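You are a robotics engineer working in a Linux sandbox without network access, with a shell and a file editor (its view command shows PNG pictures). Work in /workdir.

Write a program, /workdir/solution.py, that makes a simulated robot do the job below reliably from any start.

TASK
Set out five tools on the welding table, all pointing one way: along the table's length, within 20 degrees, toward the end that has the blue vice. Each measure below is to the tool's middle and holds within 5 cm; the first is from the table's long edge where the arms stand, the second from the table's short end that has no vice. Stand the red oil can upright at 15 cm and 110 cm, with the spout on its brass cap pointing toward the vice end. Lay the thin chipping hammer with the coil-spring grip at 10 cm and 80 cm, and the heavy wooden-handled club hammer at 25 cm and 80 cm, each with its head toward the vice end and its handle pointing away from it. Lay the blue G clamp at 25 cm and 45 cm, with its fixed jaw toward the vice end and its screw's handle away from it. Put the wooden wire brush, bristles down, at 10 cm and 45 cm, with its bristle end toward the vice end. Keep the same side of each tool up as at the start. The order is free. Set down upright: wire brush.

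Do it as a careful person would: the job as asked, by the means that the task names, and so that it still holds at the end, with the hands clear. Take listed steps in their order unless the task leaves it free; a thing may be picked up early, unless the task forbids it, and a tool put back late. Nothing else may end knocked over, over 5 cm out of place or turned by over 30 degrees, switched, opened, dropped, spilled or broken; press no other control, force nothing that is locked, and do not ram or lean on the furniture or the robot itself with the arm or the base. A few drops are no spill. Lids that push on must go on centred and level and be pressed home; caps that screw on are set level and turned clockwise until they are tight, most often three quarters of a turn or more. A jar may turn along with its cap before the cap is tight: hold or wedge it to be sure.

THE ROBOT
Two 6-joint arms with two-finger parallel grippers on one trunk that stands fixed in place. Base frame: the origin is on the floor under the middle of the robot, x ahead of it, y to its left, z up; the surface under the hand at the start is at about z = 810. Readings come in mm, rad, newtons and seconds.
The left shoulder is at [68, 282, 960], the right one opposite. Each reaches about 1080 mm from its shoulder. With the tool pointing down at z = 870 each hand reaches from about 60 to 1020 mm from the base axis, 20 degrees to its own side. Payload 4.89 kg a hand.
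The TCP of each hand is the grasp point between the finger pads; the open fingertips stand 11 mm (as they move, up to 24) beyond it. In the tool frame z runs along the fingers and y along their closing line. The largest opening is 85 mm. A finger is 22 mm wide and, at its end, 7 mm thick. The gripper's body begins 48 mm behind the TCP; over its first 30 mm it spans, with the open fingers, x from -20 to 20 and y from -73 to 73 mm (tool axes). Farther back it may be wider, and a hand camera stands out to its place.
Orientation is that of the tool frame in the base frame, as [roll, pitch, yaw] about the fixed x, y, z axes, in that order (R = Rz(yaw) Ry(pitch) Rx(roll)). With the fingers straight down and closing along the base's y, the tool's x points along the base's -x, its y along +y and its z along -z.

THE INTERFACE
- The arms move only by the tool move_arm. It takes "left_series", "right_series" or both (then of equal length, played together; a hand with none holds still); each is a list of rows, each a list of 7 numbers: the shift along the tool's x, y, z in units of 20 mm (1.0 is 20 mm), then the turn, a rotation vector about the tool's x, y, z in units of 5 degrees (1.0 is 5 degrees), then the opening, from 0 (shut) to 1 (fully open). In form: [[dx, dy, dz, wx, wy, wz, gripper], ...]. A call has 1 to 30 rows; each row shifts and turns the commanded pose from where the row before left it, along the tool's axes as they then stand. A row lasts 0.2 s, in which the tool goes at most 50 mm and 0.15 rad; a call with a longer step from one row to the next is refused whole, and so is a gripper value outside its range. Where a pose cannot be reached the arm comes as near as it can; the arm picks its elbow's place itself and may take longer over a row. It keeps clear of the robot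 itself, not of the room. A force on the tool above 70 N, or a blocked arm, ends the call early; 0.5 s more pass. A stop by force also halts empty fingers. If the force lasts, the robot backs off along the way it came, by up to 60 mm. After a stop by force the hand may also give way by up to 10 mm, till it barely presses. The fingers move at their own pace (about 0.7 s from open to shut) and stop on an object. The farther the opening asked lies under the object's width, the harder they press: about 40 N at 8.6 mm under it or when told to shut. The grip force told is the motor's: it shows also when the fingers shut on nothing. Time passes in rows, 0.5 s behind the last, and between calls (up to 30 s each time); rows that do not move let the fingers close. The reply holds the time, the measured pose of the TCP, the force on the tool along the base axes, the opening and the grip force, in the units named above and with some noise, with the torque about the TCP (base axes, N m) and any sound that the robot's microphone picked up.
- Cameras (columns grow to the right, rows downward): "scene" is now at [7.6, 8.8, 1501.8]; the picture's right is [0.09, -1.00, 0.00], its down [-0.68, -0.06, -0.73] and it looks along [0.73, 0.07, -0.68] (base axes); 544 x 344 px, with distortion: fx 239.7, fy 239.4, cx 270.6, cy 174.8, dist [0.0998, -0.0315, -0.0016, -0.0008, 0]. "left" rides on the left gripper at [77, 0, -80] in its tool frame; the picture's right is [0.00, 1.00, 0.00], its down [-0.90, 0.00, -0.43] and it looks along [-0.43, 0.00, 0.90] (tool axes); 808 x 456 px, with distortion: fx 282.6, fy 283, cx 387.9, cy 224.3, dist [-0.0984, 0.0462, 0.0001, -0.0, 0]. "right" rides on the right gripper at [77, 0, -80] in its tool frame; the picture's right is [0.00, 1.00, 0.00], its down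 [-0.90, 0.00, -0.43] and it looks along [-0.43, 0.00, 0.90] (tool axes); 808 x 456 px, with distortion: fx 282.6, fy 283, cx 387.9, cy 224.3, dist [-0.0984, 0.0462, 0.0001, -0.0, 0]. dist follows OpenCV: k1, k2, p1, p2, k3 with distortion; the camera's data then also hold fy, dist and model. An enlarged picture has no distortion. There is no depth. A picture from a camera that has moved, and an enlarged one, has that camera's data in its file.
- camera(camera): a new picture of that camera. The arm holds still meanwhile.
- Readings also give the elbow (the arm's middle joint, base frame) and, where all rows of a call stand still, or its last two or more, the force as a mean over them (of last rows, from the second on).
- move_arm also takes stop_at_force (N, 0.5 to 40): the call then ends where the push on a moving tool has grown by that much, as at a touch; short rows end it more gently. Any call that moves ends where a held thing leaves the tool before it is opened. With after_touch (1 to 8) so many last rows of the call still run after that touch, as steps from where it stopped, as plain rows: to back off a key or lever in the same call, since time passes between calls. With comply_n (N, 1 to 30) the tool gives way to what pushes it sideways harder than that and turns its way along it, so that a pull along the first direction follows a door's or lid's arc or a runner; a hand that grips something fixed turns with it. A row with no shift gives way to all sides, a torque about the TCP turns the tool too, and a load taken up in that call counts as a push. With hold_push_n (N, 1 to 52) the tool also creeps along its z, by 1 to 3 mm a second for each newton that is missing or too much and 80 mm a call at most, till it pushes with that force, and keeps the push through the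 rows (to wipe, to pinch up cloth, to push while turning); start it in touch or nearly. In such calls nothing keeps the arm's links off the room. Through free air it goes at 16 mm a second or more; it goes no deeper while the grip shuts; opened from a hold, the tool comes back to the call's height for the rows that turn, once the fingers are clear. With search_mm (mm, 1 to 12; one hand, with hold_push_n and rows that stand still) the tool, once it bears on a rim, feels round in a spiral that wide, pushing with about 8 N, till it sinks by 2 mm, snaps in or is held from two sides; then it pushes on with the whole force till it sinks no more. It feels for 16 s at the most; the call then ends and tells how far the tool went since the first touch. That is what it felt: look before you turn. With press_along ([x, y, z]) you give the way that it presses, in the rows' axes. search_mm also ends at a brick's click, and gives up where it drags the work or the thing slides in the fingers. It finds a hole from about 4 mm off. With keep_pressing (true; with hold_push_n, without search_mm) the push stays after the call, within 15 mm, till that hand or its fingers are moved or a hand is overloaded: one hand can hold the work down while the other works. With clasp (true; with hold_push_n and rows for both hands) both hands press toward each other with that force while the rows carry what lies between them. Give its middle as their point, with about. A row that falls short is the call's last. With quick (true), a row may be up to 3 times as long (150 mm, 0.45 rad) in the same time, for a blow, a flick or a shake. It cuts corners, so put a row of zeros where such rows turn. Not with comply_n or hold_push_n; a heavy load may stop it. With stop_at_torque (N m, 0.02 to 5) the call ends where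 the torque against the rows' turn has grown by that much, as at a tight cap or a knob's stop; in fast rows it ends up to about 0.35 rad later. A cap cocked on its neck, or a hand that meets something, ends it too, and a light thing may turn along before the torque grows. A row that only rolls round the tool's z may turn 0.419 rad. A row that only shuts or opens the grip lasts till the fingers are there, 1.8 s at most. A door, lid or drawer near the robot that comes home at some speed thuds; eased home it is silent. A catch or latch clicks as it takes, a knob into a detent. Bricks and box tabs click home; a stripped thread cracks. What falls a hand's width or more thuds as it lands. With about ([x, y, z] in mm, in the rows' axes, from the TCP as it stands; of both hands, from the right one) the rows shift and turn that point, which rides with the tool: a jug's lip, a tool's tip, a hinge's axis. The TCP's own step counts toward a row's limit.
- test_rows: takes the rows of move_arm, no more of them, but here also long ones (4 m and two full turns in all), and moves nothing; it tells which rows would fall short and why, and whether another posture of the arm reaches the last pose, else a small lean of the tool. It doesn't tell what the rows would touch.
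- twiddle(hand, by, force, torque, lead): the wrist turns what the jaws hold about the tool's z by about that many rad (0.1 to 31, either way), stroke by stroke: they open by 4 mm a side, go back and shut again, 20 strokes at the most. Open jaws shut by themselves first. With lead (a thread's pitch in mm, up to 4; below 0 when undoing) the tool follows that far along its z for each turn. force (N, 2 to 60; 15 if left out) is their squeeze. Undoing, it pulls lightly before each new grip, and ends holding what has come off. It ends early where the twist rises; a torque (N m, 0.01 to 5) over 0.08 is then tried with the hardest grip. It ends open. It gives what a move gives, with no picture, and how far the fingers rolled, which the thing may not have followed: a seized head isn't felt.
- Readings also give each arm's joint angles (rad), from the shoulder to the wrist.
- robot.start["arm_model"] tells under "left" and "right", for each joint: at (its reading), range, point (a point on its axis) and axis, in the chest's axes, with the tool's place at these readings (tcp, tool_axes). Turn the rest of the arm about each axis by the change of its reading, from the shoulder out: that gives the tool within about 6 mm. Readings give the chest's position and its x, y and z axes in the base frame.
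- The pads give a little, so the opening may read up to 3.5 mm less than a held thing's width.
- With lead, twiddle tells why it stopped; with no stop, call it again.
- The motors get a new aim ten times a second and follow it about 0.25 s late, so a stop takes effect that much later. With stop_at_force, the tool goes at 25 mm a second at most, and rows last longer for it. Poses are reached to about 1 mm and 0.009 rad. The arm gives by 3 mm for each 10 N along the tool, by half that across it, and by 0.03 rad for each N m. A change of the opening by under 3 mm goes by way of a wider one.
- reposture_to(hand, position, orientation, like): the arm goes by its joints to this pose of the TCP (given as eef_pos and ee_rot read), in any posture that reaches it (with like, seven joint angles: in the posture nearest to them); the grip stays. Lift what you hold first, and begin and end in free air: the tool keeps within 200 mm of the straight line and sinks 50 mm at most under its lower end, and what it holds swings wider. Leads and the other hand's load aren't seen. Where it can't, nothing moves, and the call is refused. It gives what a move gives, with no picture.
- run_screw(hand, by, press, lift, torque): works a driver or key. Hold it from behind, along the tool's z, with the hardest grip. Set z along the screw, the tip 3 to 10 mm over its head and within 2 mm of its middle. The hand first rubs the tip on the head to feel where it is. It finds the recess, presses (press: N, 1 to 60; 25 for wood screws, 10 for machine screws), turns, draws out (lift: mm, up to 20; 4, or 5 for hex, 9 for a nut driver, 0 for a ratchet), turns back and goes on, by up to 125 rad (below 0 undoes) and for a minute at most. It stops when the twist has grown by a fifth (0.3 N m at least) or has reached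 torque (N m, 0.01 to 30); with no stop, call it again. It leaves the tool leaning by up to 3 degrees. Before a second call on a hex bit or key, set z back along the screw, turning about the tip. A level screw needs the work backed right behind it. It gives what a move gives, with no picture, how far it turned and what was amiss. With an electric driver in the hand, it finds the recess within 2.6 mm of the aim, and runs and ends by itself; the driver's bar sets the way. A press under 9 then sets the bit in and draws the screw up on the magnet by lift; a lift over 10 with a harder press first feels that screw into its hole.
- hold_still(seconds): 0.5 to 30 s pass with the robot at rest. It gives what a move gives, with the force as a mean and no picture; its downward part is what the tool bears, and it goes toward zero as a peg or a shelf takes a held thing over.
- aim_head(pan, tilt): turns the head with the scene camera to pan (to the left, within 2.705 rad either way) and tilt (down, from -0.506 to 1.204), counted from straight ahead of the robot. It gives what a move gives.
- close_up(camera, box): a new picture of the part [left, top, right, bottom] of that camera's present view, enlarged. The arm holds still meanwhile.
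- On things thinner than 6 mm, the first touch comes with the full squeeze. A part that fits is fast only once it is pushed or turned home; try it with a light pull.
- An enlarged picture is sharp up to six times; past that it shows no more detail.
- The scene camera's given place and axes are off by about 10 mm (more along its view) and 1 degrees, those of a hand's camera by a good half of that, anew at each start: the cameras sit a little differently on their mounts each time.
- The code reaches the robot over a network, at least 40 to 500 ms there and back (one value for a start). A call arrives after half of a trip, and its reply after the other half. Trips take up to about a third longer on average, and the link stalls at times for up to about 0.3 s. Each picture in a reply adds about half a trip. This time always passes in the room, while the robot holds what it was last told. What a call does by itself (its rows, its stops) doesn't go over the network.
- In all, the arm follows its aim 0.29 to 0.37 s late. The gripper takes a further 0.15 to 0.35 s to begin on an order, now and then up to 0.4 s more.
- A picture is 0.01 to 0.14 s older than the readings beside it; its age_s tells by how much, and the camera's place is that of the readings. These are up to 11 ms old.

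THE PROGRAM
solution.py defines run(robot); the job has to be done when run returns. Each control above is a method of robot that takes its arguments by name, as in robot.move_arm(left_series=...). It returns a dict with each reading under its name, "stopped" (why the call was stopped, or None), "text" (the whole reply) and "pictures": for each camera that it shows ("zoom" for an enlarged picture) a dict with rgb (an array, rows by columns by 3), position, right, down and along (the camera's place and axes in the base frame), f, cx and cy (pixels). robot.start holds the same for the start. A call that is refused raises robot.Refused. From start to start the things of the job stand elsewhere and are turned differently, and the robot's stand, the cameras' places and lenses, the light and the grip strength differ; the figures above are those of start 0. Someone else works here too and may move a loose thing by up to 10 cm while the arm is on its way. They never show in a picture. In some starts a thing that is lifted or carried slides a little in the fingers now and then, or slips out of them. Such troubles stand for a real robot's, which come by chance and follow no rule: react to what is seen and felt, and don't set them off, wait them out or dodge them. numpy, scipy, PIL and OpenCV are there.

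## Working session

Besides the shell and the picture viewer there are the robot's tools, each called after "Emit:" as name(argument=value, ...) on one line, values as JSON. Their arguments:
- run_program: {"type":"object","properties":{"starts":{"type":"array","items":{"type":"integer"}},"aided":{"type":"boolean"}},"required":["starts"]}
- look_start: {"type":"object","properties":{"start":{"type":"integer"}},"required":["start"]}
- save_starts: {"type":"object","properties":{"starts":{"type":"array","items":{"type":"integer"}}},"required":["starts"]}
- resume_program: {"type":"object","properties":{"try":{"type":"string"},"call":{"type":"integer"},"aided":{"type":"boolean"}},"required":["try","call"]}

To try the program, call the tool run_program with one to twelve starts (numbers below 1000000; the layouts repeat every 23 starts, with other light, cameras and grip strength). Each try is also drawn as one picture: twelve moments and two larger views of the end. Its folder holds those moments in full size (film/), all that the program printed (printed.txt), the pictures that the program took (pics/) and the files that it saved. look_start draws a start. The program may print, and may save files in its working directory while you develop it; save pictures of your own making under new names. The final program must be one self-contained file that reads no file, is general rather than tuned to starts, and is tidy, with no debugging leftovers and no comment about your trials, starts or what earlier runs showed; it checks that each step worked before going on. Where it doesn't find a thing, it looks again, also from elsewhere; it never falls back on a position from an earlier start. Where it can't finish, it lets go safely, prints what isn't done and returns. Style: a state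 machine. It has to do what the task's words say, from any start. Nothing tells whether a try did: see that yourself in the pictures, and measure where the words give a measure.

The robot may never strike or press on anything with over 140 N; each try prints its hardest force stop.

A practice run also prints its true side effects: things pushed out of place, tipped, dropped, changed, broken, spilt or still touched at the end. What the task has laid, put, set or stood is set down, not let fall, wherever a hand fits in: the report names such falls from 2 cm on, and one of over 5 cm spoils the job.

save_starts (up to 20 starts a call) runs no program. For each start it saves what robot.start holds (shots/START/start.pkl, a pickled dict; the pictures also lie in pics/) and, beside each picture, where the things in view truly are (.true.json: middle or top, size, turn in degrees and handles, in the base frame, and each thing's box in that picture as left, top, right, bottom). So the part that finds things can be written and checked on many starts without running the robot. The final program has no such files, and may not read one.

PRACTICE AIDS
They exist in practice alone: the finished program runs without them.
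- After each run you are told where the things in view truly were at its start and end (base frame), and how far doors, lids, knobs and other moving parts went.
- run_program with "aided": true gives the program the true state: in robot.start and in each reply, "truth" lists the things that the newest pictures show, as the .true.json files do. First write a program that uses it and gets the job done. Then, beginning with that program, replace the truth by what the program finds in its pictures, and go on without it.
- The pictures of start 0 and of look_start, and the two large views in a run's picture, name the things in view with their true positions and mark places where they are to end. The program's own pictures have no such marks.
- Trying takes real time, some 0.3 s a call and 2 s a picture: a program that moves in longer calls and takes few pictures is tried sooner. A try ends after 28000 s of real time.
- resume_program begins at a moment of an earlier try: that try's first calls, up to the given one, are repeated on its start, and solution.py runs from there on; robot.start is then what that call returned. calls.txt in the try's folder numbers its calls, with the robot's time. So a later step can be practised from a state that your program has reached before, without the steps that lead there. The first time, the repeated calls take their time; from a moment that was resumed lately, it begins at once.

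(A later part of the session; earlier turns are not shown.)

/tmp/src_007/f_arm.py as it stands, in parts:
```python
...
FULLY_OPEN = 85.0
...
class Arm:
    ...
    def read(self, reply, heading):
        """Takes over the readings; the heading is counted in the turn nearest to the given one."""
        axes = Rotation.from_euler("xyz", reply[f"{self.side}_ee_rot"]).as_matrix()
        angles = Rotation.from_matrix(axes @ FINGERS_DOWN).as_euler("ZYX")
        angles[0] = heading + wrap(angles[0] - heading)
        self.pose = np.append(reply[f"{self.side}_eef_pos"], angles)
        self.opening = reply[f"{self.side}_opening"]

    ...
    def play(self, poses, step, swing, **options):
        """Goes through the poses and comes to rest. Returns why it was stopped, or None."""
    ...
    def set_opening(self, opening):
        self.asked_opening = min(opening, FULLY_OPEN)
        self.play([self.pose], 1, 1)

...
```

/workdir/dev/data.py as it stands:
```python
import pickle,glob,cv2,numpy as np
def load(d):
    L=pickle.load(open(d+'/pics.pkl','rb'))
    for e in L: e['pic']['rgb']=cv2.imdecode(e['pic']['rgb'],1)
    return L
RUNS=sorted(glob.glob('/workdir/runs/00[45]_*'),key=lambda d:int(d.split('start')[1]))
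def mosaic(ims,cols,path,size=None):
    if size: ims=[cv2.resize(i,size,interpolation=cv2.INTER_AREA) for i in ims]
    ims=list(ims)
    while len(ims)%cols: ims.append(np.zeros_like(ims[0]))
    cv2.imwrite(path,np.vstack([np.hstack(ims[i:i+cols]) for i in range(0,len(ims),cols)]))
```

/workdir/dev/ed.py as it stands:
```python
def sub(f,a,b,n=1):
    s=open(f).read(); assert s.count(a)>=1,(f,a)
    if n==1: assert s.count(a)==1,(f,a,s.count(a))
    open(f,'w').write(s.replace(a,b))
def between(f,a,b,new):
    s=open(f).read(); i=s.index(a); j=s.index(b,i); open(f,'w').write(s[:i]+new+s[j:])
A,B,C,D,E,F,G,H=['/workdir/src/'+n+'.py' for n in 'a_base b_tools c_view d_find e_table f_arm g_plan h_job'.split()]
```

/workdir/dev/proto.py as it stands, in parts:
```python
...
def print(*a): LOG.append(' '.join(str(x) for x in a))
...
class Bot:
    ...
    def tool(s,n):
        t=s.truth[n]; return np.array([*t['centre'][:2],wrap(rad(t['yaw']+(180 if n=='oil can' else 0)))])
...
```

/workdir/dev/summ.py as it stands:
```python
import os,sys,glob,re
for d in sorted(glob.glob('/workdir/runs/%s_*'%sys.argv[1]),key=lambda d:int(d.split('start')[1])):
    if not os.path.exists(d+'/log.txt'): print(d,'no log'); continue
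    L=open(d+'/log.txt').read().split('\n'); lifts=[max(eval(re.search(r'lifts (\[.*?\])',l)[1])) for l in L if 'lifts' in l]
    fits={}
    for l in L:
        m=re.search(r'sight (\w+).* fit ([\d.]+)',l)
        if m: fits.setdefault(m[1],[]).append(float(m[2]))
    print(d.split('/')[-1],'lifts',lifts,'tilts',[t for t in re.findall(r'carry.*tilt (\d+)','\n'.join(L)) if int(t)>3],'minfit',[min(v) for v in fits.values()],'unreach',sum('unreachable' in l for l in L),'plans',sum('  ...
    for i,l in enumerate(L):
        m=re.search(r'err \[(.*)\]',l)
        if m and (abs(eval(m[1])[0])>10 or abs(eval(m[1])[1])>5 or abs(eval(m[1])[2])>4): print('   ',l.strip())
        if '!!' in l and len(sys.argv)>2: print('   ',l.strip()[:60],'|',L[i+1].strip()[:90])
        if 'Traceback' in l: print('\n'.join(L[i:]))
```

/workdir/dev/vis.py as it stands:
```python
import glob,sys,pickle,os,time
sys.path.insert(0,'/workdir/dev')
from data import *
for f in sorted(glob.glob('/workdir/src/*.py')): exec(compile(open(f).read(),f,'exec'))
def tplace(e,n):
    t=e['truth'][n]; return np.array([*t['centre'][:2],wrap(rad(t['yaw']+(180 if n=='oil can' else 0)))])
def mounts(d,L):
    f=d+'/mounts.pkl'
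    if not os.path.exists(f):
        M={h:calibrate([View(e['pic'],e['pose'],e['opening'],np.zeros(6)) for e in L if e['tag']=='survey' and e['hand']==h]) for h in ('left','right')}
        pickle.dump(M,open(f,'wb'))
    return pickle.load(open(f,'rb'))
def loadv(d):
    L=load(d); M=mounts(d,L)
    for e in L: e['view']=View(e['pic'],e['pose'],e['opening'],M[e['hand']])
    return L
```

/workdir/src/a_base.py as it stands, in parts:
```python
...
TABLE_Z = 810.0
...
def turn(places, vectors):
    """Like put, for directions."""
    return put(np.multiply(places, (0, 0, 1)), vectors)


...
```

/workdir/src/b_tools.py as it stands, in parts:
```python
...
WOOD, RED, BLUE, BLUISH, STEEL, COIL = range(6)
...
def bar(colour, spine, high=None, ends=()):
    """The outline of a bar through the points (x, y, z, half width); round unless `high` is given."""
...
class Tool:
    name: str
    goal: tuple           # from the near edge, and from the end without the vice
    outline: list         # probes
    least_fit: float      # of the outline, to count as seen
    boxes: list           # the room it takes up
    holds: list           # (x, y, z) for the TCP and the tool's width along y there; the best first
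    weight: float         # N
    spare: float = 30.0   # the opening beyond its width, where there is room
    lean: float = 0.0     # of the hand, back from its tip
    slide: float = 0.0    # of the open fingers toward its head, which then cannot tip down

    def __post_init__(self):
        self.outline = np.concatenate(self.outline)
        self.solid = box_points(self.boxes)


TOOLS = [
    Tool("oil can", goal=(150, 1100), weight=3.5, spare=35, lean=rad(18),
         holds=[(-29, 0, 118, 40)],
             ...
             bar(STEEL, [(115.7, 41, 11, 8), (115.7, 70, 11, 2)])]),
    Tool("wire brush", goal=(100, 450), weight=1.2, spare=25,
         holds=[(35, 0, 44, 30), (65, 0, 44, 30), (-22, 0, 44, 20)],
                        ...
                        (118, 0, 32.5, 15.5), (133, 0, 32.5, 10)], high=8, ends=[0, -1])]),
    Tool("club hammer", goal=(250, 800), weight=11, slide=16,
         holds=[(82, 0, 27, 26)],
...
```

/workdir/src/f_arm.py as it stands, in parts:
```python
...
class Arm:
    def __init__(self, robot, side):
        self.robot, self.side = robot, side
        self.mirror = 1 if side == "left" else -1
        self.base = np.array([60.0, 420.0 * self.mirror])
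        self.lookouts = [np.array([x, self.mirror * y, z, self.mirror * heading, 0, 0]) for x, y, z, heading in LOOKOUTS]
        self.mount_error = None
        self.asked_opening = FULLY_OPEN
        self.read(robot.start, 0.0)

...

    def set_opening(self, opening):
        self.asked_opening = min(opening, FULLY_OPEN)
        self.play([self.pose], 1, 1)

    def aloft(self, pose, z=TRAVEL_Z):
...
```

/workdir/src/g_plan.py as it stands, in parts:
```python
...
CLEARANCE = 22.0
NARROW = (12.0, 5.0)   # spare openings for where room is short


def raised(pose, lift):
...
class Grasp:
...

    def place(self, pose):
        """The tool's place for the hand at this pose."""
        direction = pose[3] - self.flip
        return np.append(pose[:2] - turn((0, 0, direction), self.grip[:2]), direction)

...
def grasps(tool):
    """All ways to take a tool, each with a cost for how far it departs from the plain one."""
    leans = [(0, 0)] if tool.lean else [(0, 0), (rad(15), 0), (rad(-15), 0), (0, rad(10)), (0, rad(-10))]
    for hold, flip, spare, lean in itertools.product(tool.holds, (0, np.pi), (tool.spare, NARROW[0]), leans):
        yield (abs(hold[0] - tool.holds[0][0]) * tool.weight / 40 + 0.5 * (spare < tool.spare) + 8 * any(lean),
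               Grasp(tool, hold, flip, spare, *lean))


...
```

Emit:
run_program(starts=[14,9,15,6,13,16], aided=true)

```text
start 14: the program ran to its end; ended at 315 s after 173 calls; force stops 0; side effects: none; picture: runs/008_start14/film.png
truly, at the start (base frame, mm): oil can middle [700.0, -330.0, 903.0], turned 30.0 degrees; welding table top [780.0, -150.0, 810.0], turned -90.0 degrees; chipping hammer middle [653.0, -32.0, 822.0], turned 7.0 degrees; club hammer middle [632.0, 225.0, 830.0], turned -111.0 degrees; g clamp middle [716.0, 491.0, 823.0], turned -157.0 degrees; wire brush middle [915.0, 372.0, 830.0], turned 87.0 degrees; stem beam clamp lever middle [810.0, -163.0, 918.0], turned to 0.0 degrees (shut 0.0, open 60.0); stem beam clamp arm middle [810.0, -225.0, 869.0], turned to 0.0 degrees (shut -2.0, open 82.0); spattered gas nozzle middle [702.0, -412.0, 827.0], turned -120.0 degrees; clamped stem beam middle [849.0, -240.0, 830.0], turned 0.0 degrees; cotton rag middle [530.0, 630.0, 813.0]
truly, at the end (base frame, mm): oil can middle [533.0, -331.0, 903.0], turned 91.0 degrees; welding table top [780.0, -150.0, 810.0], turned -90.0 degrees; chipping hammer middle [483.0, -36.0, 822.0], turned -90.0 degrees; club hammer middle [632.0, -37.0, 830.0], turned -90.0 degrees; g clamp middle [631.0, 316.0, 823.0], turned -90.0 degrees; wire brush middle [481.0, 314.0, 830.0], turned -90.0 degrees; square offcut middle [500.0, -600.0, 830.0], turned -90.0 degrees; square offcut middle [500.0, -700.0, 830.0], turned -90.0 degrees; cotton rag middle [530.0, 630.0, 813.0]; thick plate middle [500.0, -850.0, 815.0], turned -90.0 degrees; test plate middle [690.0, -650.0, 812.0], turned -86.0 degrees
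truly, parts that move: stem beam clamp lever turns from 0 (shut) to 60 (open) degrees: 0 at the start, 0 to 0 on the way, 0 at the end; stem beam clamp arm turns from -2 (shut) to 82 (open) degrees: 0 at the start, 0 to 0 on the way, 0 at the end; head beam clamp arm turns from -2 (shut) to 82 (open) degrees: 0 at the start, 0 to 0 on the way, 0 at the end; head beam clamp lever turns from 0 (shut) to 60 (open) degrees: 0 at the start, 0 to 0 on the way, 0 at the end; earth clamp magnet switch turns from 0 (shut) to 90 (open) degrees: 0 at the start, 0 to 0 on the way, 0 at the end; torch trigger slides from 0 (shut) to 5 (open) mm: -0 at the start, -0 to -0 on the way, -0 at the end; square end beam clamp arm turns from -2 (shut) to 82 (open) degrees: 0 at the start, 0 to 0 on the way, 0 at the end; square end beam clamp lever turns from 0 (shut) to 60 (open) degrees: 0 at the start, 0 to 0 on the way, 0 at the end
All five tools are set out.

start 9: the program ran to its end; ended at 350 s after 181 calls; force stops 0; side effects: none; picture: runs/008_start9/film.png
truly, at the start (base frame, mm): oil can middle [544.0, -356.0, 903.0], turned -178.0 degrees; welding table top [730.0, -250.0, 810.0], turned -90.0 degrees; chipping hammer middle [592.0, -164.0, 822.0], turned -166.0 degrees; club hammer middle [568.0, 46.0, 830.0], turned 170.0 degrees; g clamp middle [693.0, 498.0, 823.0], turned -9.0 degrees; wire brush middle [853.0, 253.0, 830.0], turned 85.0 degrees; stem beam clamp lever middle [760.0, -263.0, 918.0], turned to 0.0 degrees (shut 0.0, open 60.0); stem beam clamp arm middle [760.0, -325.0, 869.0], turned to 0.0 degrees (shut -2.0, open 82.0); spare gas nozzle middle [820.0, 20.0, 836.0], turned -90.0 degrees; clamped stem beam middle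 [799.0, -340.0, 830.0], turned 0.0 degrees; square end beam middle [920.0, 184.0, 830.0], turned -90.0 degrees; square end beam clamp arm middle [935.0, 110.0, 869.0], turned to 0.0 degrees (shut -2.0, open 82.0); cotton rag middle [480.0, 530.0, 813.0]; spattered gas nozzle middle [652.0, -512.0, 827.0], turned -120.0 degrees
truly, at the end (base frame, mm): oil can middle [482.0, -429.0, 903.0], turned 91.0 degrees; welding table top [730.0, -250.0, 810.0], turned -90.0 degrees; chipping hammer middle [432.0, -132.0, 822.0], turned -90.0 degrees; club hammer middle [583.0, -137.0, 830.0], turned -90.0 degrees; g clamp middle [582.0, 221.0, 823.0], turned -90.0 degrees; wire brush middle [432.0, 215.0, 830.0], turned -90.0 degrees; square offcut middle [450.0, -700.0, 830.0], turned -90.0 degrees; cotton rag middle [480.0, 530.0, 813.0]; square offcut middle [450.0, -800.0, 830.0], turned -90.0 degrees; spattered gas nozzle middle [652.0, -512.0, 827.0], turned -120.0 degrees; test plate middle [640.0, -750.0, 812.0], turned -86.0 degrees; torch trigger middle [711.0, -657.0, 827.0], slid to -0.0 (shut 0.0, open 5.0)
truly, parts that move: stem beam clamp lever turns from 0 (shut) to 60 (open) degrees: 0 at the start, 0 to 0 on the way, 0 at the end; stem beam clamp arm turns from -2 (shut) to 82 (open) degrees: 0 at the start, 0 to 0 on the way, 0 at the end; square end beam clamp arm turns from -2 (shut) to 82 (open) degrees: 0 at the start, 0 to 0 on the way, 0 at the end; torch trigger slides from 0 (shut) to 5 (open) mm: -0 at the start, -0 to -0 on the way, -0 at the end; square end beam clamp lever turns from 0 (shut) to 60 (open) degrees: 0 at the start, 0 to 0 on the way, 0 at the end; head beam clamp lever turns from 0 (shut) to 60 (open) degrees: 0 at the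 start, 0 to 0 on the way, 0 at the end; head beam clamp arm turns from -2 (shut) to 82 (open) degrees: 0 at the start, 0 to 0 on the way, 0 at the end; earth clamp magnet switch turns from 0 (shut) to 90 (open) degrees: 0 at the start, 0 to 0 on the way, 0 at the end
wire brush: stopped in row 15 (left hand): the held thing left the tool; the commanded pose is now the measured one
All five tools are set out.

start 15: the program ran to its end; ended at 319 s after 161 calls; force stops 0; side effects: none; picture: runs/008_start15/film.png
truly, at the start (base frame, mm): oil can middle [609.0, -382.0, 903.0], turned -91.0 degrees; welding table top [780.0, -250.0, 810.0], turned -90.0 degrees; chipping hammer middle [699.0, -149.0, 822.0], turned 180.0 degrees; club hammer middle [725.0, 77.0, 830.0], turned -106.0 degrees; g clamp middle [822.0, 524.0, 823.0], turned -44.0 degrees; wire brush middle [912.0, 239.0, 830.0], turned -94.0 degrees; stem beam clamp lever middle [810.0, -263.0, 918.0], turned to 0.0 degrees (shut 0.0, open 60.0); stem beam clamp arm middle [810.0, -325.0, 869.0], turned to 0.0 degrees (shut -2.0, open 82.0); spattered gas nozzle middle [702.0, -512.0, 827.0], turned -120.0 degrees; cotton rag middle [530.0, 530.0, 813.0]
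truly, at the end (base frame, mm): oil can middle [529.0, -430.0, 903.0], turned 90.0 degrees; welding table top [780.0, -250.0, 810.0], turned -90.0 degrees; chipping hammer middle [481.0, -132.0, 822.0], turned -90.0 degrees; club hammer middle [632.0, -136.0, 830.0], turned -90.0 degrees; g clamp middle [632.0, 223.0, 823.0], turned -90.0 degrees; wire brush middle [480.0, 219.0, 830.0], turned -90.0 degrees; square offcut middle [500.0, -700.0, 830.0], turned -90.0 degrees; cotton rag middle [530.0, 530.0, 813.0]; square offcut middle [500.0, -800.0, 830.0], turned -90.0 degrees; spattered gas nozzle middle [702.0, -512.0, 827.0], turned -120.0 degrees; test plate middle [690.0, -750.0, 812.0], turned -86.0 degrees
truly, parts that move: stem beam clamp lever turns from 0 (shut) to 60 (open) degrees: 0 at the start, 0 to 0 on the way, 0 at the end; stem beam clamp arm turns from -2 (shut) to 82 (open) degrees: 0 at the start, 0 to 0 on the way, 0 at the end; head beam clamp arm turns from -2 (shut) to 82 (open) degrees: 0 at the start, 0 to 0 on the way, 0 at the end; head beam clamp lever turns from 0 (shut) to 60 (open) degrees: 0 at the start, 0 to 0 on the way, 0 at the end; square end beam clamp arm turns from -2 (shut) to 82 (open) degrees: 0 at the start, 0 to 0 on the way, 0 at the end; square end beam clamp lever turns from 0 (shut) to 60 (open) degrees: 0 at the start, 0 to 0 on the way, 0 at the end; earth clamp magnet switch turns from 0 (shut) to 90 (open) degrees: 0 at the start, 0 to 0 on the way, 0 at the end; torch trigger slides from 0 (shut) to 5 (open) mm: -0 at the start, -0 to -0 on the way, -0 at the end
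All five tools are set out.

start 6: the program ran to its end; ended at 489 s after 310 calls; force stops 0; side effects: wire brush tipped; picture: runs/008_start6/film.png
truly, at the start (base frame, mm): oil can middle [668.0, -329.0, 903.0], turned 175.0 degrees; welding table top [730.0, -150.0, 810.0], turned -90.0 degrees; chipping hammer middle [625.0, -76.0, 822.0], turned 34.0 degrees; club hammer middle [615.0, 231.0, 830.0], turned -62.0 degrees; g clamp middle [600.0, 460.0, 823.0], turned 175.0 degrees; wire brush middle [820.0, 414.0, 830.0], turned -105.0 degrees; stem beam clamp lever middle [760.0, -163.0, 918.0], turned to 0.0 degrees (shut 0.0, open 60.0); stem beam clamp arm middle [760.0, -225.0, 869.0], turned to 0.0 degrees (shut -2.0, open 82.0); spattered gas nozzle middle [652.0, -412.0, 827.0], turned -120.0 degrees; clamped stem beam middle [799.0, -240.0, 830.0], turned 0.0 degrees; cotton rag middle [480.0, 630.0, 813.0]
truly, at the end (base frame, mm): oil can middle [482.0, -334.0, 903.0], turned 89.0 degrees; welding table top [730.0, -150.0, 810.0], turned -90.0 degrees; chipping hammer middle [433.0, -34.0, 822.0], turned -90.0 degrees; club hammer middle [582.0, -36.0, 830.0], turned -90.0 degrees; g clamp middle [582.0, 313.0, 823.0], turned -90.0 degrees; wire brush middle [770.0, 429.0, 828.0], turned -103.0 degrees; square offcut middle [450.0, -600.0, 830.0], turned -90.0 degrees; square offcut middle [450.0, -700.0, 830.0], turned -90.0 degrees; cotton rag middle [480.0, 630.0, 813.0]; test plate middle [640.0, -650.0, 812.0], turned -86.0 degrees; thick plate middle [450.0, -850.0, 815.0], turned -90.0 degrees; torch trigger middle [711.0, -557.0, 827.0], slid to -0.0 (shut 0.0, open 5.0); spattered gas nozzle middle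 [652.0, -412.0, 827.0], turned -120.0 degrees
truly, parts that move: stem beam clamp lever turns from 0 (shut) to 60 (open) degrees: 0 at the start, 0 to 0 on the way, 0 at the end; stem beam clamp arm turns from -2 (shut) to 82 (open) degrees: 0 at the start, 0 to 0 on the way, 0 at the end; torch trigger slides from 0 (shut) to 5 (open) mm: -0 at the start, -0 to -0 on the way, -0 at the end; head beam clamp arm turns from -2 (shut) to 82 (open) degrees: 0 at the start, 0 to 0 on the way, 0 at the end; head beam clamp lever turns from 0 (shut) to 60 (open) degrees: 0 at the start, 0 to 0 on the way, 0 at the end; earth clamp magnet switch turns from 0 (shut) to 90 (open) degrees: 0 at the start, 0 to 0 on the way, 0 at the end; voltage dial turns from -120 (shut) to 120 (open) degrees: 0 at the start, 0 to 0 on the way, 0 at the end; square end beam clamp arm turns from -2 (shut) to 82 (open) degrees: 0 at the start, 0 to 0 on the way, 0 at the end
wire brush: the fingers stand at 0 mm, not at its 30 mm
wire brush: no longer seen between the fingers
wire brush: no longer seen between the fingers
Not done: wire brush (not found)

start 13: the program ran to its end; ended at 297 s after 161 calls; force stops 0; side effects: none; picture: runs/008_start13/film.png
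truly, at the start (base frame, mm): oil can middle [650.0, -380.0, 903.0], turned 30.0 degrees; welding table top [730.0, -200.0, 810.0], turned -90.0 degrees; chipping hammer middle [625.0, -73.0, 822.0], turned 0.0 degrees; club hammer middle [577.0, 138.0, 830.0], turned 31.0 degrees; g clamp middle [757.0, 581.0, 823.0], turned -162.0 degrees; wire brush middle [747.0, 450.0, 830.0], turned -4.0 degrees; stem beam clamp lever middle [760.0, -213.0, 918.0], turned to 0.0 degrees (shut 0.0, open 60.0); stem beam clamp arm middle [760.0, -275.0, 869.0], turned to 0.0 degrees (shut -2.0, open 82.0); cotton rag middle [480.0, 580.0, 813.0]; clamped stem beam middle [799.0, -290.0, 830.0], turned 0.0 degrees; spattered gas nozzle middle [652.0, -462.0, 827.0], turned -120.0 degrees; spare gas nozzle middle [820.0, 70.0, 836.0], turned -90.0 degrees
truly, at the end (base frame, mm): oil can middle [478.0, -386.0, 903.0], turned 90.0 degrees; welding table top [730.0, -200.0, 810.0], turned -90.0 degrees; chipping hammer middle [430.0, -85.0, 822.0], turned -90.0 degrees; club hammer middle [581.0, -86.0, 830.0], turned -91.0 degrees; g clamp middle [582.0, 266.0, 823.0], turned -90.0 degrees; wire brush middle [433.0, 264.0, 830.0], turned -90.0 degrees; square offcut middle [450.0, -650.0, 830.0], turned -90.0 degrees; cotton rag middle [480.0, 580.0, 813.0]; square offcut middle [450.0, -750.0, 830.0], turned -90.0 degrees; test plate middle [640.0, -700.0, 812.0], turned -86.0 degrees; spattered gas nozzle middle [652.0, -462.0, 827.0], turned -120.0 degrees; torch trigger middle [711.0, -607.0, 827.0], slid to -0.0 (shut 0.0, open 5.0)
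truly, parts that move: stem beam clamp lever turns from 0 (shut) to 60 (open) degrees: 0 at the start, 0 to 0 on the way, 0 at the end; stem beam clamp arm turns from -2 (shut) to 82 (open) degrees: 0 at the start, 0 to 0 on the way, 0 at the end; torch trigger slides from 0 (shut) to 5 (open) mm: -0 at the start, -0 to -0 on the way, -0 at the end; head beam clamp arm turns from -2 (shut) to 82 (open) degrees: 0 at the start, 0 to 0 on the way, 0 at the end; head beam clamp lever turns from 0 (shut) to 60 (open) degrees: 0 at the start, 0 to 0 on the way, 0 at the end; square end beam clamp lever turns from 0 (shut) to 60 (open) degrees: 0 at the start, 0 to 0 on the way, 0 at the end; square end beam clamp arm turns from -2 (shut) to 82 (open) degrees: 0 at the start, 0 to 0 on the way, 0 at the end; earth clamp magnet switch turns from 0 (shut) to 90 (open) degrees: 0 at the start, 0 to 0 on the way, 0 at the end
All five tools are set out.

start 16: the program ran to its end; ended at 295 s after 162 calls; force stops 0; side effects: none; picture: runs/008_start16/film.png
truly, at the start (base frame, mm): oil can middle [615.0, -300.0, 903.0], turned 7.0 degrees; welding table top [780.0, -200.0, 810.0], turned -90.0 degrees; chipping hammer middle [759.0, -83.0, 822.0], turned 16.0 degrees; club hammer middle [487.0, 122.0, 830.0], turned -20.0 degrees; g clamp middle [789.0, 506.0, 823.0], turned -48.0 degrees; wire brush middle [850.0, 250.0, 830.0], turned -115.0 degrees; stem beam clamp lever middle [810.0, -213.0, 918.0], turned to 0.0 degrees (shut 0.0, open 60.0); stem beam clamp arm middle [810.0, -275.0, 869.0], turned to 0.0 degrees (shut -2.0, open 82.0); clamped stem beam middle [849.0, -290.0, 830.0], turned 0.0 degrees; spattered gas nozzle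 middle [702.0, -462.0, 827.0], turned -120.0 degrees; cotton rag middle [530.0, 580.0, 813.0]; head beam clamp arm middle [985.0, -210.0, 869.0], turned to 0.0 degrees (shut -2.0, open 82.0); spare gas nozzle middle [870.0, 70.0, 836.0], turned -90.0 degrees; clamped head beam middle [970.0, -280.0, 830.0], turned -90.0 degrees; head beam clamp lever middle [1047.0, -210.0, 918.0], turned to 0.0 degrees (shut 0.0, open 60.0); square end beam middle [970.0, 233.0, 830.0], turned -90.0 degrees
truly, at the end (base frame, mm): oil can middle [532.0, -381.0, 903.0], turned 90.0 degrees; welding table top [780.0, -200.0, 810.0], turned -90.0 degrees; chipping hammer middle [483.0, -86.0, 822.0], turned -90.0 degrees; club hammer middle [633.0, -86.0, 830.0], turned -91.0 degrees; g clamp middle [631.0, 269.0, 823.0], turned -90.0 degrees; wire brush middle [482.0, 269.0, 830.0], turned -90.0 degrees; square offcut middle [500.0, -650.0, 830.0], turned -90.0 degrees; square offcut middle [500.0, -750.0, 830.0], turned -90.0 degrees; cotton rag middle [530.0, 580.0, 813.0]; test plate middle [690.0, -700.0, 812.0], turned -86.0 degrees
truly, parts that move: stem beam clamp lever turns from 0 (shut) to 60 (open) degrees: 0 at the start, 0 to 0 on the way, 0 at the end; stem beam clamp arm turns from -2 (shut) to 82 (open) degrees: 0 at the start, 0 to 0 on the way, 0 at the end; head beam clamp arm turns from -2 (shut) to 82 (open) degrees: 0 at the start, 0 to 0 on the way, 0 at the end; head beam clamp lever turns from 0 (shut) to 60 (open) degrees: 0 at the start, 0 to 0 on the way, 0 at the end; earth clamp magnet switch turns from 0 (shut) to 90 (open) degrees: 0 at the start, 0 to 0 on the way, 0 at the end; torch trigger slides from 0 (shut) to 5 (open) mm: -0 at the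 start, -0 to -0 on the way, -0 at the end; square end beam clamp arm turns from -2 (shut) to 82 (open) degrees: 0 at the start, 0 to 0 on the way, 0 at the end; square end beam clamp lever turns from 0 (shut) to 60 (open) degrees: 0 at the start, 0 to 0 on the way, 0 at the end
All five tools are set out.
```

```bash
cd /workdir && python dev/summ.py 008 v; grep -h lowered runs/008*/log.txt | awk '{printf "%s/%s ",$3,$5}'; echo; grep -E "brush|!!|lifts" runs/008_start6/log.txt | cut -c1-170 | head -40; grep -E "brush|!!" runs/008_start14/log.txt | cut -c1-150
```

```text
008_start6 lifts [22, 22, 58, 22, 22] tilts ['113'] minfit [0.56, 0.55, 0.42, 0.72, 0.73] unreach 0 plans 14
    #21 sight chipping hammer [606, -87, 34] fit 0.72 share 0.64 err [-22, 1, 0]
    !! the fingers stand at 0 mm, not at its 30 mm | 164.3 carry wire brush pose [813, 380, 877, 75, 0, 0] open 0.0 grip 5 F [0.0, -0.2, 0.3] t
    #28 sight wire brush [765, 402, -103] fit 0.76 share 0.91 err [27, 1, 0]
    #29 sight wire brush [763, 397, -103] fit 0.70 share 1.00 err [33, 0, 0]
    !! no longer seen between the fingers | 183.1 descend wire brush pose [755, 364, 898, 77, 0, 0] open 55.3 grip 0 F [-1.0, 0.2, -0.
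    #32 sight wire brush [765, 403, -102] fit 0.76 share 0.91 err [27, 2, 1]
    #34 sight wire brush [764, 401, -103] fit 0.73 share 0.94 err [28, 0, 0]
    #35 sight wire brush [763, 396, -103] fit 0.70 share 1.00 err [34, 0, 0]
    !! no longer seen between the fingers | 206.0 descend wire brush pose [755, 361, 897, 77, 0, 0] open 55.2 grip 0 F [-0.1, 0.1, -0.
    #38 sight wire brush [764, 401, -103] fit 0.76 share 0.91 err [29, 1, 0]
    #40 sight wire brush [763, 400, -103] fit 0.74 share 0.94 err [30, 0, 0]
    #52 sight wire brush [745, 408, 76] fit 0.61 share 1.00 err [26, -20, 179]
    #68 sight wire brush [765, 412, -103] fit 0.43 share 1.00 err [18, -1, 0]
    #84 sight wire brush [763, 411, -102] fit 0.42 share 1.00 err [19, -2, 1]
    #100 sight wire brush [763, 406, -102] fit 0.44 share 1.00 err [24, -2, 1]
008_start9 lifts [22, 22, 29, 22, 22, 22] tilts ['6'] minfit [0.51, 0.56, 0.83, 0.61, 0.75] unreach 0 plans 6
    !! stopped in row 15 (left hand): the held thing left the to | 241.7 carry wire brush pose [686, 218, 877, 44, 0, 0] open 0.0 grip 16 F [-0.2, 0.1, -0.7]
008_start13 lifts [22, 22, 29, 22, 25] tilts [] minfit [0.46, 0.58, 0.89, 0.7, 0.73] unreach 0 plans 5
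008_start14 lifts [22, 22, 49, 22, 22] tilts ['6'] minfit [0.6, 0.59, 0.79, 0.56, 0.75] unreach 0 plans 5
    #21 sight chipping hammer [633, -34, 8] fit 0.70 share 0.62 err [-20, 1, 1]
    #28 sight wire brush [916, 383, 87] fit 0.84 share 0.53 err [11, -1, 0]
008_start15 lifts [22, 22, 58, 22, 22] tilts [] minfit [0.42, 0.53, 0.83, 0.55, 0.71] unreach 0 plans 5
008_start16 lifts [22, 22, 22, 22, 22] tilts ['14'] minfit [0.55, 0.53, 0.86, 0.7, 0.72] unreach 0 plans 5
    #21 sight chipping hammer [738, -89, 16] fit 0.74 share 0.61 err [-21, 0, 0]
    #22 sight chipping hammer [772, -80, 16] fit 0.63 share 0.56 err [14, 0, 0]
0.9/40.3 4.2/9.8 1.7/30.0 0.4/26.3 -1.0/21.6 2.1/39.9 0.7/9.6 -0.2/30.1 2.9/26.6 -0.4/21.6 0.5/39.8 0.6/9.4 0.5/29.9 0.1/26.5 0.8/21.5 -0.5/40.1 0.2/9.6 5.7/26.9 1.2/30.0 0.3/21.7 0.5/40.4 -1.3/9.7 0.8/26.3 3.7/21.9 1.1/39.9 -0.1/9.6 2.1/26.8 0.0/30.0 -0.2/21.6 
      #15 sight wire brush [821, 413, -106] fit 0.89 share 1.00 err [1, 1, -1]
      lifts [22, 22, 22, 22, 22, 22, 22, 22, 22, 22, 22, 22, 22, 22, 22, 22] bend [575, -331, -47]
      lifts [22, 22, 22, 22, 22, 22, 22, 22, 22, 22, 22, 22, 22, 22, 22, 22] bend [527, -54, -28]
 147.9 plan wire brush left flip 3 hold 35 open 55 lean 0.00 0.00 from [821, 413, -106] to [432, 317, -90] (5s)
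      #24 sight wire brush [821, 414, -105] fit 0.95 share 1.00 err [0, 1, 0]
 152.0 approach wire brush  (8s)
      #25 sight wire brush [821, 414, -105] fit 0.93 share 1.00 err [0, 1, 0]
      #26 sight wire brush [821, 415, -105] fit 0.88 share 0.78 err [-1, 1, 0]
 161.4 descend wire brush pose [813, 379, 855, 75, 0, 0] open 55.3 grip 0 F [0.0, 0.2, 0.1] tilt 0 (14s)
 163.2 grip wire brush pose [813, 379, 855, 75, 0, 0] open 30.0 grip 23 F [0.2, -0.1, -1.2] tilt 0 (1s)
      lifts [22, 22, 22, 22, 32, 39, 58, 58, 58, 58, 58, 58, 58, 39, 39, 22] bend [626, 366, -90]
  !! the fingers stand at 0 mm, not at its 30 mm
 164.3 carry wire brush pose [813, 380, 877, 75, 0, 0] open 0.0 grip 5 F [0.0, -0.2, 0.3] tilt 113 (2s)
 169.3 recover wire brush pose [813, 382, 950, 75, 0, 0] open 85.0 grip 0 F [0.3, -0.5, -0.4] tilt 178 (4s)
      #27 sight wire brush [774, 431, -102] fit 0.83 share 1.00 err [-3, 4, 1]
 171.1 relocate wire brush  (4s)
 171.1 plan wire brush left flip 3 hold 35 open 55 lean 0.00 0.00 from [774, 431, -102] to [432, 317, -90] (1s)
      #28 sight wire brush [765, 402, -103] fit 0.76 share 0.91 err [27, 1, 0]
 173.9 approach wire brush  (5s)
 173.9 plan wire brush left flip 3 hold 35 open 55 lean 0.00 0.00 from [765, 402, -103] to [432, 317, -90] (1s)
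      #29 sight wire brush [763, 397, -103] fit 0.70 share 1.00 err [33, 0, 0]
 176.8 approach wire brush  (4s)
      #30 sight wire brush [771, 427, -102] fit 0.57 share 1.00 err [1, 1, 1]
  !! no longer seen between the fingers
 183.1 descend wire brush pose [755, 364, 898, 77, 0, 0] open 55.3 grip 0 F [-1.0, 0.2, -0.9] tilt 178 (9s)
 186.3 recover wire brush pose [756, 363, 955, 77, 0, 0] open 85.1 grip 0 F [-0.2, -0.2, -0.5] tilt 178 (3s)
      #31 sight wire brush [771, 429, -103] fit 0.82 share 1.00 err [0, 1, 0]
 188.1 relocate wire brush  (4s)
 188.1 plan wire brush left flip 3 hold 35 open 55 lean 0.00 0.00 from [771, 429, -103] to [432, 317, -90] (1s)
      #32 sight wire brush [765, 403, -102] fit 0.76 share 0.91 err [27, 2, 1]
 190.9 approach wire brush  (4s)
 190.9 plan wire brush left flip 3 hold 35 open 55 lean 0.00 0.00 from [765, 403, -102] to [432, 317, -90] (1s)
      #33 sight wire brush [771, 428, -103] fit 0.68 share 1.00 err [0, 1, 0]
 193.8 approach wire brush  (5s)
 193.8 plan wire brush left flip 3 hold 35 open 55 lean 0.00 0.00 from [771, 428, -103] to [432, 317, -90] (1s)
      #34 sight wire brush [764, 401, -103] fit 0.73 share 0.94 err [28, 0, 0]
 196.8 approach wire brush  (5s)
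 196.8 plan wire brush left flip 3 hold 35 open 55 lean 0.00 0.00 from [764, 401, -103] to [432, 317, -90] (1s)
      #35 sight wire brush [763, 396, -103] fit 0.70 share 1.00 err [34, 0, 0]
 199.7 approach wire brush  (5s)
      #15 sight wire brush [916, 371, 87] fit 0.79 share 1.00 err [-1, -1, 0]
 159.0 plan wire brush left flip 0 hold 35 open 55 lean 0.00 0.00 from [916, 371, 87] to [482, 317, -90] (6s)
      #24 sight wire brush [915, 368, 87] fit 0.96 share 0.78 err [-4, 0, 0]
 163.3 approach wire brush  (6s)
      #25 sight wire brush [915, 367, 87] fit 0.94 share 0.72 err [-5, -1, 0]
 172.4 descend wire brush pose [917, 404, 870, 87, 0, 0] open 55.6 grip 0 F [-0.8, 0.8, 3.4] tilt 0 (12s)
 173.5 narrow wire brush  (1s)
      #26 sight wire brush [915, 367, 87] fit 0.94 share 0.72 err [-5, -1, 0]
 180.1 descend wire brush pose [918, 403, 866, 87, 0, 0] open 42.3 grip 0 F [-0.5, 0.0, 1.4] tilt 0 (9s)
 181.2 narrow wire brush  (2s)
      #27 sight wire brush [915, 367, 87] fit 0.94 share 0.72 err [-5, 0, 0]
      #28 sight wire brush [916, 383, 87] fit 0.84 share 0.53 err [11, -1, 0]
 187.9 descend wire brush pose [916, 404, 853, 87, 0, 0] open 35.1 grip 0 F [0.1, 0.3, -0.4] tilt 0 (11s)
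 189.8 grip wire brush pose [916, 404, 854, 86, 0, 0] open 30.1 grip 31 F [0.1, 0.1, 0.7] tilt 0 (2s)
 207.9 carry wire brush pose [480, 283, 876, -90, 0, 0] open 30.1 grip 31 F [0.1, 0.7, -1.8] tilt 1 (27s)
 215.1 set_down wire brush pose [481, 284, 955, -90, 0, 0] open 85.2 grip 0 F [0.4, -0.6, 0.6] tilt 0 (9s)
      #29 sight wire brush [483, 318, -90] fit 0.94 share 0.78 err [-4, 2, 0]
 215.1 inspect wire brush  (2s)
      #41 sight wire brush [482, 313, -90] fit 0.94 share 1.00 err [1, 1, 0]
```

```bash
cd /workdir && python - <<'EOF'
import sys; sys.path.insert(0,'/workdir/dev')
from vis import *
L=load('runs/008_start6')
mosaic([L[i]['pic']['rgb'][...,::-1] for i in (26,27,28,30)],2,'dev/m0.png')
print(L[27]['truth']['wire brush'])
EOF
sed -n 70,100p runs/008_start6/calls.txt | cut -c1-150; grep -h -A1 -E "!!.*(left the|fingers stand)" runs/00[5-8]*/log.txt | grep carry | cut -c1-130
```

```text
{'name': 'wire brush', 'centre': [770.0, 429.0, 828.0], 'size': [266.0, 30.0, 40.0], 'yaw': -103.0, 'tilt': 178, 'foot_top_z': [805.0, 851.0], 'handles': [[786.0, 503.0, 816.0]]}
70 125.4 s move_arm
71 127.7 s move_arm
72 129.8 s move_arm
73 131.8 s move_arm
74 133.9 s move_arm
75 136.0 s move_arm
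76 138.0 s move_arm
77 139.4 s move_arm
78 141.3 s move_arm
79 142.9 s move_arm
80 143.0 s camera
81 147.9 s move_arm
82 148.1 s test_rows
83 148.2 s test_rows
84 152.0 s move_arm
85 152.0 s camera
86 153.4 s move_arm
87 155.0 s move_arm
88 158.3 s move_arm
89 158.3 s camera
90 161.4 s move_arm
91 161.5 s camera
92 163.2 s move_arm
93 164.3 s move_arm
94 166.0 s move_arm
95 167.6 s move_arm
96 169.3 s move_arm
97 171.1 s move_arm
98 171.2 s camera
99 171.8 s test_rows
100 171.8 s test_rows
 240.3 carry wire brush pose [856, 285, 942, 84, 0, 0] open 0.0 grip 16 F [0.7, 0.6, -0.1] tilt 0 (4s)
 346.2 carry wire brush pose [554, 199, 874, -44, 0, 0] open 0.0 grip 15 F [1.2, -0.5, -0.1] tilt 0 (21s)
 411.3 carry g clamp pose [709, 534, 860, -8, 0, 0] open 0.3 grip 16 F [0.3, -0.3, 0.2] tilt 0 (3s)
 177.7 carry chipping hammer pose [645, -56, 858, -4, 0, 0] open 0.0 grip 27 F [1.4, -0.4, -1.2] tilt 1 (8s)
 117.9 carry oil can pose [571, -368, 950, 70, 18, 0] open 17.8 grip 39 F [0.7, 1.3, 1.5] tilt 0 (17s)
 441.4 carry g clamp pose [625, 444, 893, -3, 0, 0] open 0.1 grip 22 F [0.3, -0.4, -0.1] tilt 0 (9s)
 486.4 carry g clamp pose [623, 454, 894, -6, 0, 0] open 0.3 grip 30 F [-0.9, -0.7, -0.1] tilt 0 (9s)
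 164.3 carry wire brush pose [813, 380, 877, 75, 0, 0] open 0.0 grip 5 F [0.0, -0.2, 0.3] tilt 113 (2s)
 241.7 carry wire brush pose [686, 218, 877, 44, 0, 0] open 0.0 grip 16 F [-0.2, 0.1, -0.7] tilt 0 (13s)
```

View /workdir/dev/m0.png

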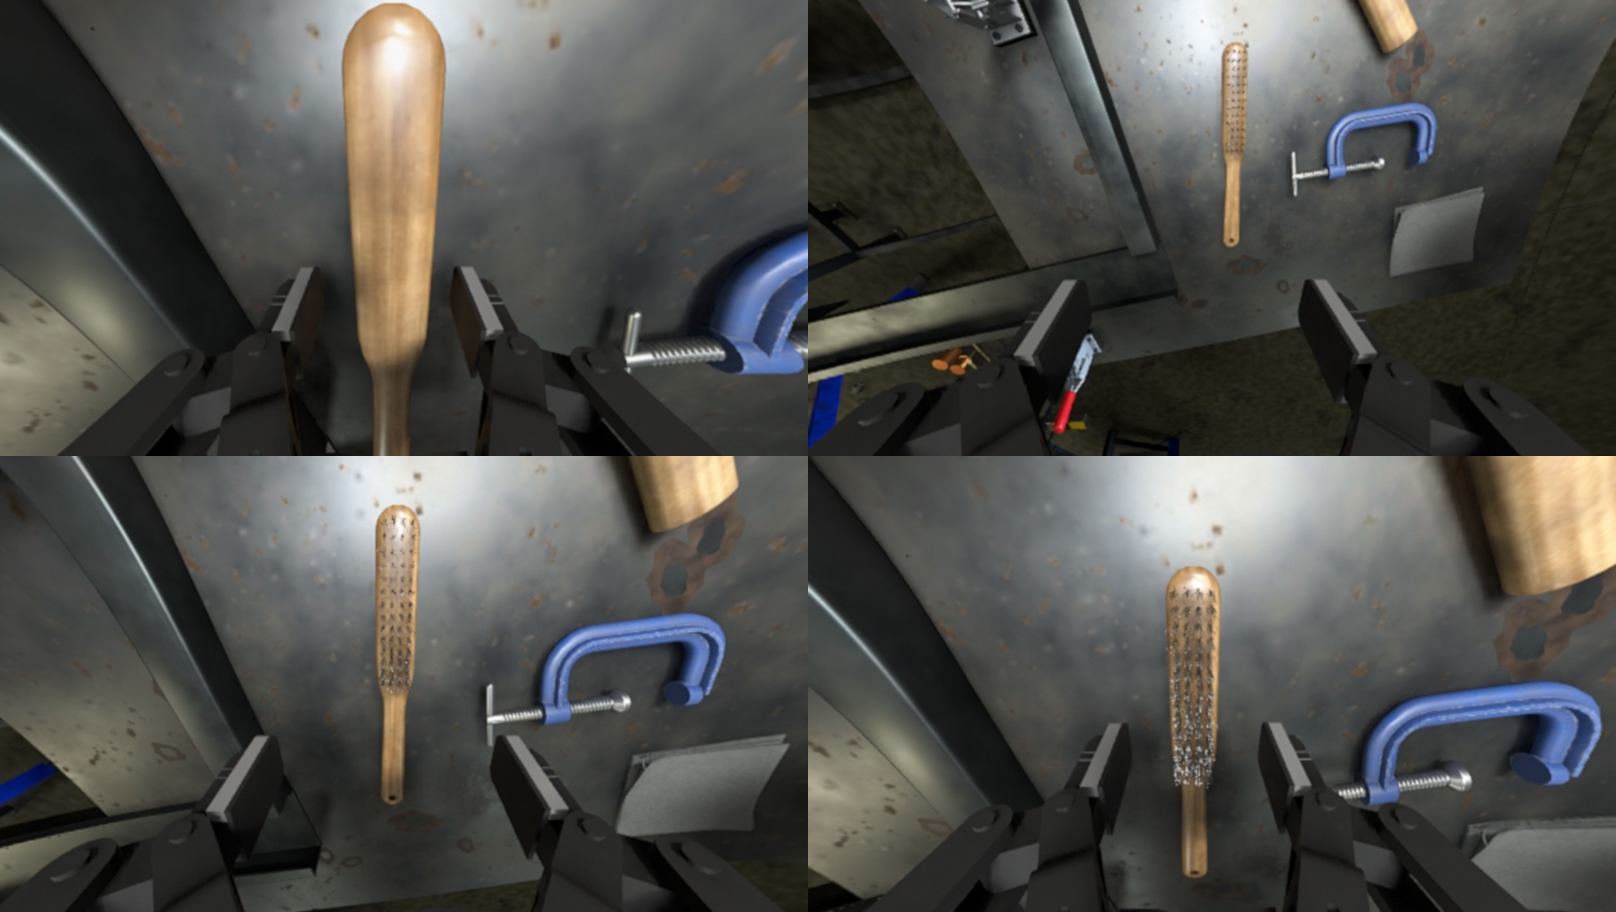

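```bash
cd /workdir && cp -r src /tmp/src_008 && python - <<'EOF'
import sys; sys.path.insert(0,'dev')
from ed import *
sub(B,'''    lean: float = 0.0     # of the hand, back from its tip
''','''    squeeze: float = 9.5  # how far under its width the fingers are told to close
    lean: float = 0.0     # of the hand, back from its tip
''')
sub(B,'''which then cannot tip down
''','''which then cannot tip down
    roll: float = 0.0     # about its length, if it has fallen over
    axis: float = 0.0     # the height of the line that it is rolled back about
''')
between(B,'    Tool("wire brush"','    Tool("club hammer"','''    BRUSH,
''')
sub(B,'''TOOLS = [
''','''def brush_wood(height, edgewise=False):
    """The outline of the brush's wooden part, with its middle at this height."""
    half_widths = [(-137, 9), (-120, 12), (-15, 9.5), (15, 15.5), (118, 15.5), (133, 10)]
    return bar(WOOD, [(x, 0, height, 8 if edgewise else half) for x, half in half_widths],
               high=12 if edgewise else 8, ends=[0, -1])


BRUSH = Tool("wire brush", goal=(100, 450), weight=1.2, spare=25, squeeze=6, axis=32.5,
             holds=[(35, 0, 44, 30), (65, 0, 44, 30), (-22, 0, 44, 20)],
             boxes=[(-137, 15, -12, 12, 10, 40), (15, 133, -16, 16, 0, 40)],
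             least_fit=0.68, outline=[brush_wood(32.5)])

TOOLS = [
''')
s=open(B).read()
s+='''
FALLEN = [
    replace(BRUSH, roll=np.pi, axis=8, holds=[(100, 0, 27, 30)], least_fit=0.6, outline=[brush_wood(8)],
            boxes=[(-137, 15, -12, 12, 0, 16), (15, 133, -16, 16, 0, 40)]),
    *(replace(BRUSH, roll=side * np.pi / 2, axis=15, holds=[(100, side * 12, 30, 40)], least_fit=0.6,
              outline=[brush_wood(15, edgewise=True), bar(COIL, [(20, side * 20, 20, 12), (125, side * 20, 20, 12)], high=4)],
              boxes=[(-137, 133, -8, 8, 0, 31), (15, 133, side * 12 - 20, side * 12 + 20, 0, 31)]) for side in (1, -1))]


def ways_to_lie(tool):
    """The tool the right way up, and as it may lie after a fall."""
    return [other for other in TOOLS + FALLEN if other.name == tool.name]
'''
open(B,'w').write(s)

sub(F,'''        self.asked_opening = FULLY_OPEN
''','''        self.asked_opening, self.gripping = FULLY_OPEN, False
''')
sub(F,'''    def set_opening(self, opening):
        self.asked_opening = min(opening, FULLY_OPEN)
        self.play([self.pose], 1, 1)
''','''    def set_opening(self, opening, gripping=False):
        self.asked_opening, self.gripping = min(opening, FULLY_OPEN), gripping
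        self.play([self.pose], 1, 1)

    def close_on(self, grasp):
        self.set_opening(grasp.width - grasp.tool.squeeze, gripping=True)

    def pinches(self):
        """Whether there is anything between the closed fingers."""
        return self.gripping and self.opening > self.asked_opening + 2

    def holds(self, grasp):
        return self.pinches() and abs(self.opening - grasp.width) < 6
''')

sub(G,'NARROW = (12.0, 5.0)   # spare openings for where room is short\n','NARROW = (12.0, 5.0)   # spare openings for where room is short\nMEETING_POINT = np.array([560.0, 0.0, TABLE_Z + 300])   # of the two hands\n')
sub(G,'''    def place(self, pose):''','''    def meeting_pose(self, roll, gap=0.0):
        """The hand's pose for the tool lying along x at the meeting point, rolled with the hand."""
        offset = turn((0, 0, -self.flip), self.grip + (0, 0, gap - self.tool.axis))
        return np.array([*(MEETING_POINT + Rotation.from_euler("x", roll).apply(offset)), 0, 0, roll])

    def place(self, pose):''')
sub(G,'leans = [(0, 0)] if tool.lean else','leans = [(0, 0)] if tool.lean or tool.roll else')
EOF
sed -n '/def survey/,$p' src/h_job.py | head -5 >/dev/null; cat src/h_job.py | sed -n '1,80p'
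```

```text
# ---------------------------------------------------------------- the job

MOST_TRIES = 10      # for each tool
MOST_SURVEYS = 4
HOVER, LOW = 100.0, 45.0


class Job:
    """A state machine: each state is a method that returns the next state, or None at the end.

    survey -> choose -> plan -> approach -> descend -> grip -> carry -> set_down -> inspect -> choose ... -> review

    A step that doesn't work leads to recover and from there to relocate."""

    def __init__(self, robot):
        self.robot = robot
        self.arms = [Arm(robot, "right"), Arm(robot, "left")]
        self.table = self.grid = self.other_things = None
        self.places = {}            # of the tools, as last seen
        self.surveys = self.setbacks = 0
        self.tries = Counter()      # by tool
        self.failed_grasps = []
        self.reviewed = False       # whether all tools were looked at since one was last handled
        self.tool = self.target = self.arm = self.grasp = self.way = None

    def run(self):
        state = self.survey
        while state:
            try:
                state = state()
            except (Setback, self.robot.Refused) as setback:
                print(f"{self.tool.name if self.tool else 'Looking around'}: {setback}")
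                self.setbacks += 1
                state = self.recover if self.setbacks < 30 else None
        self.finish()

    # What is known

    def goal(self, tool):
        return self.table.place(*tool.goal)

    def in_place(self, tool):
        if tool not in self.places:
            return False
        off = self.places[tool] - self.goal(tool)
        return np.abs(off[:2]).max() < 28 and abs(wrap(off[2])) < rad(11)

    def waiting(self):
        return [tool for tool in TOOLS
                if tool in self.places and not self.in_place(tool) and self.tries[tool] < MOST_TRIES]

    def others(self, tool):
        return [(other, place) for other, place in self.places.items() if other is not tool]

    def obstacles(self, tool):
        return [Obstacles(self.grid, self.others(tool), margin, self.other_things) for margin in (5, 20)]

    def sight(self, tool, views, grid, directions=ALL_DIRECTIONS):
        """The best sighting of a tool that isn't another tool taken for it."""
        others = Obstacles(self.grid, self.others(tool), 8)
        return next((sighting for sighting in sightings(tool.outline, views, grid, directions)
                     if (others.overlap(sighting.place, tool.solid) > 0).mean() < 0.5), Sighting(np.zeros(3), 0, 0))

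    def spot(self, tool, views, grid=None):
        """Looks for a tool, near its last place unless a grid is given, and notes where it is."""
        sighting = self.sight(tool, views, grid or self.around(tool))
        seen = sighting.fit > tool.least_fit and sighting.share > 0.6
        if seen:
            self.places[tool] = sighting.place
        return seen

    def around(self, tool):
        return Grid(self.places[tool][:2] + np.array([(-240, -240), (240, 240)]), 2.5)

    def has_moved(self, before, after, along, across):
        """Whether the tool's grip lies so much elsewhere at one place than at the other."""
        shift = turn(-before, put(after, self.grasp.grip) - put(before, self.grasp.grip))
        return abs(shift[0]) > along or abs(shift[1]) > across or abs(wrap(after[2] - before[2])) > rad(9)
```

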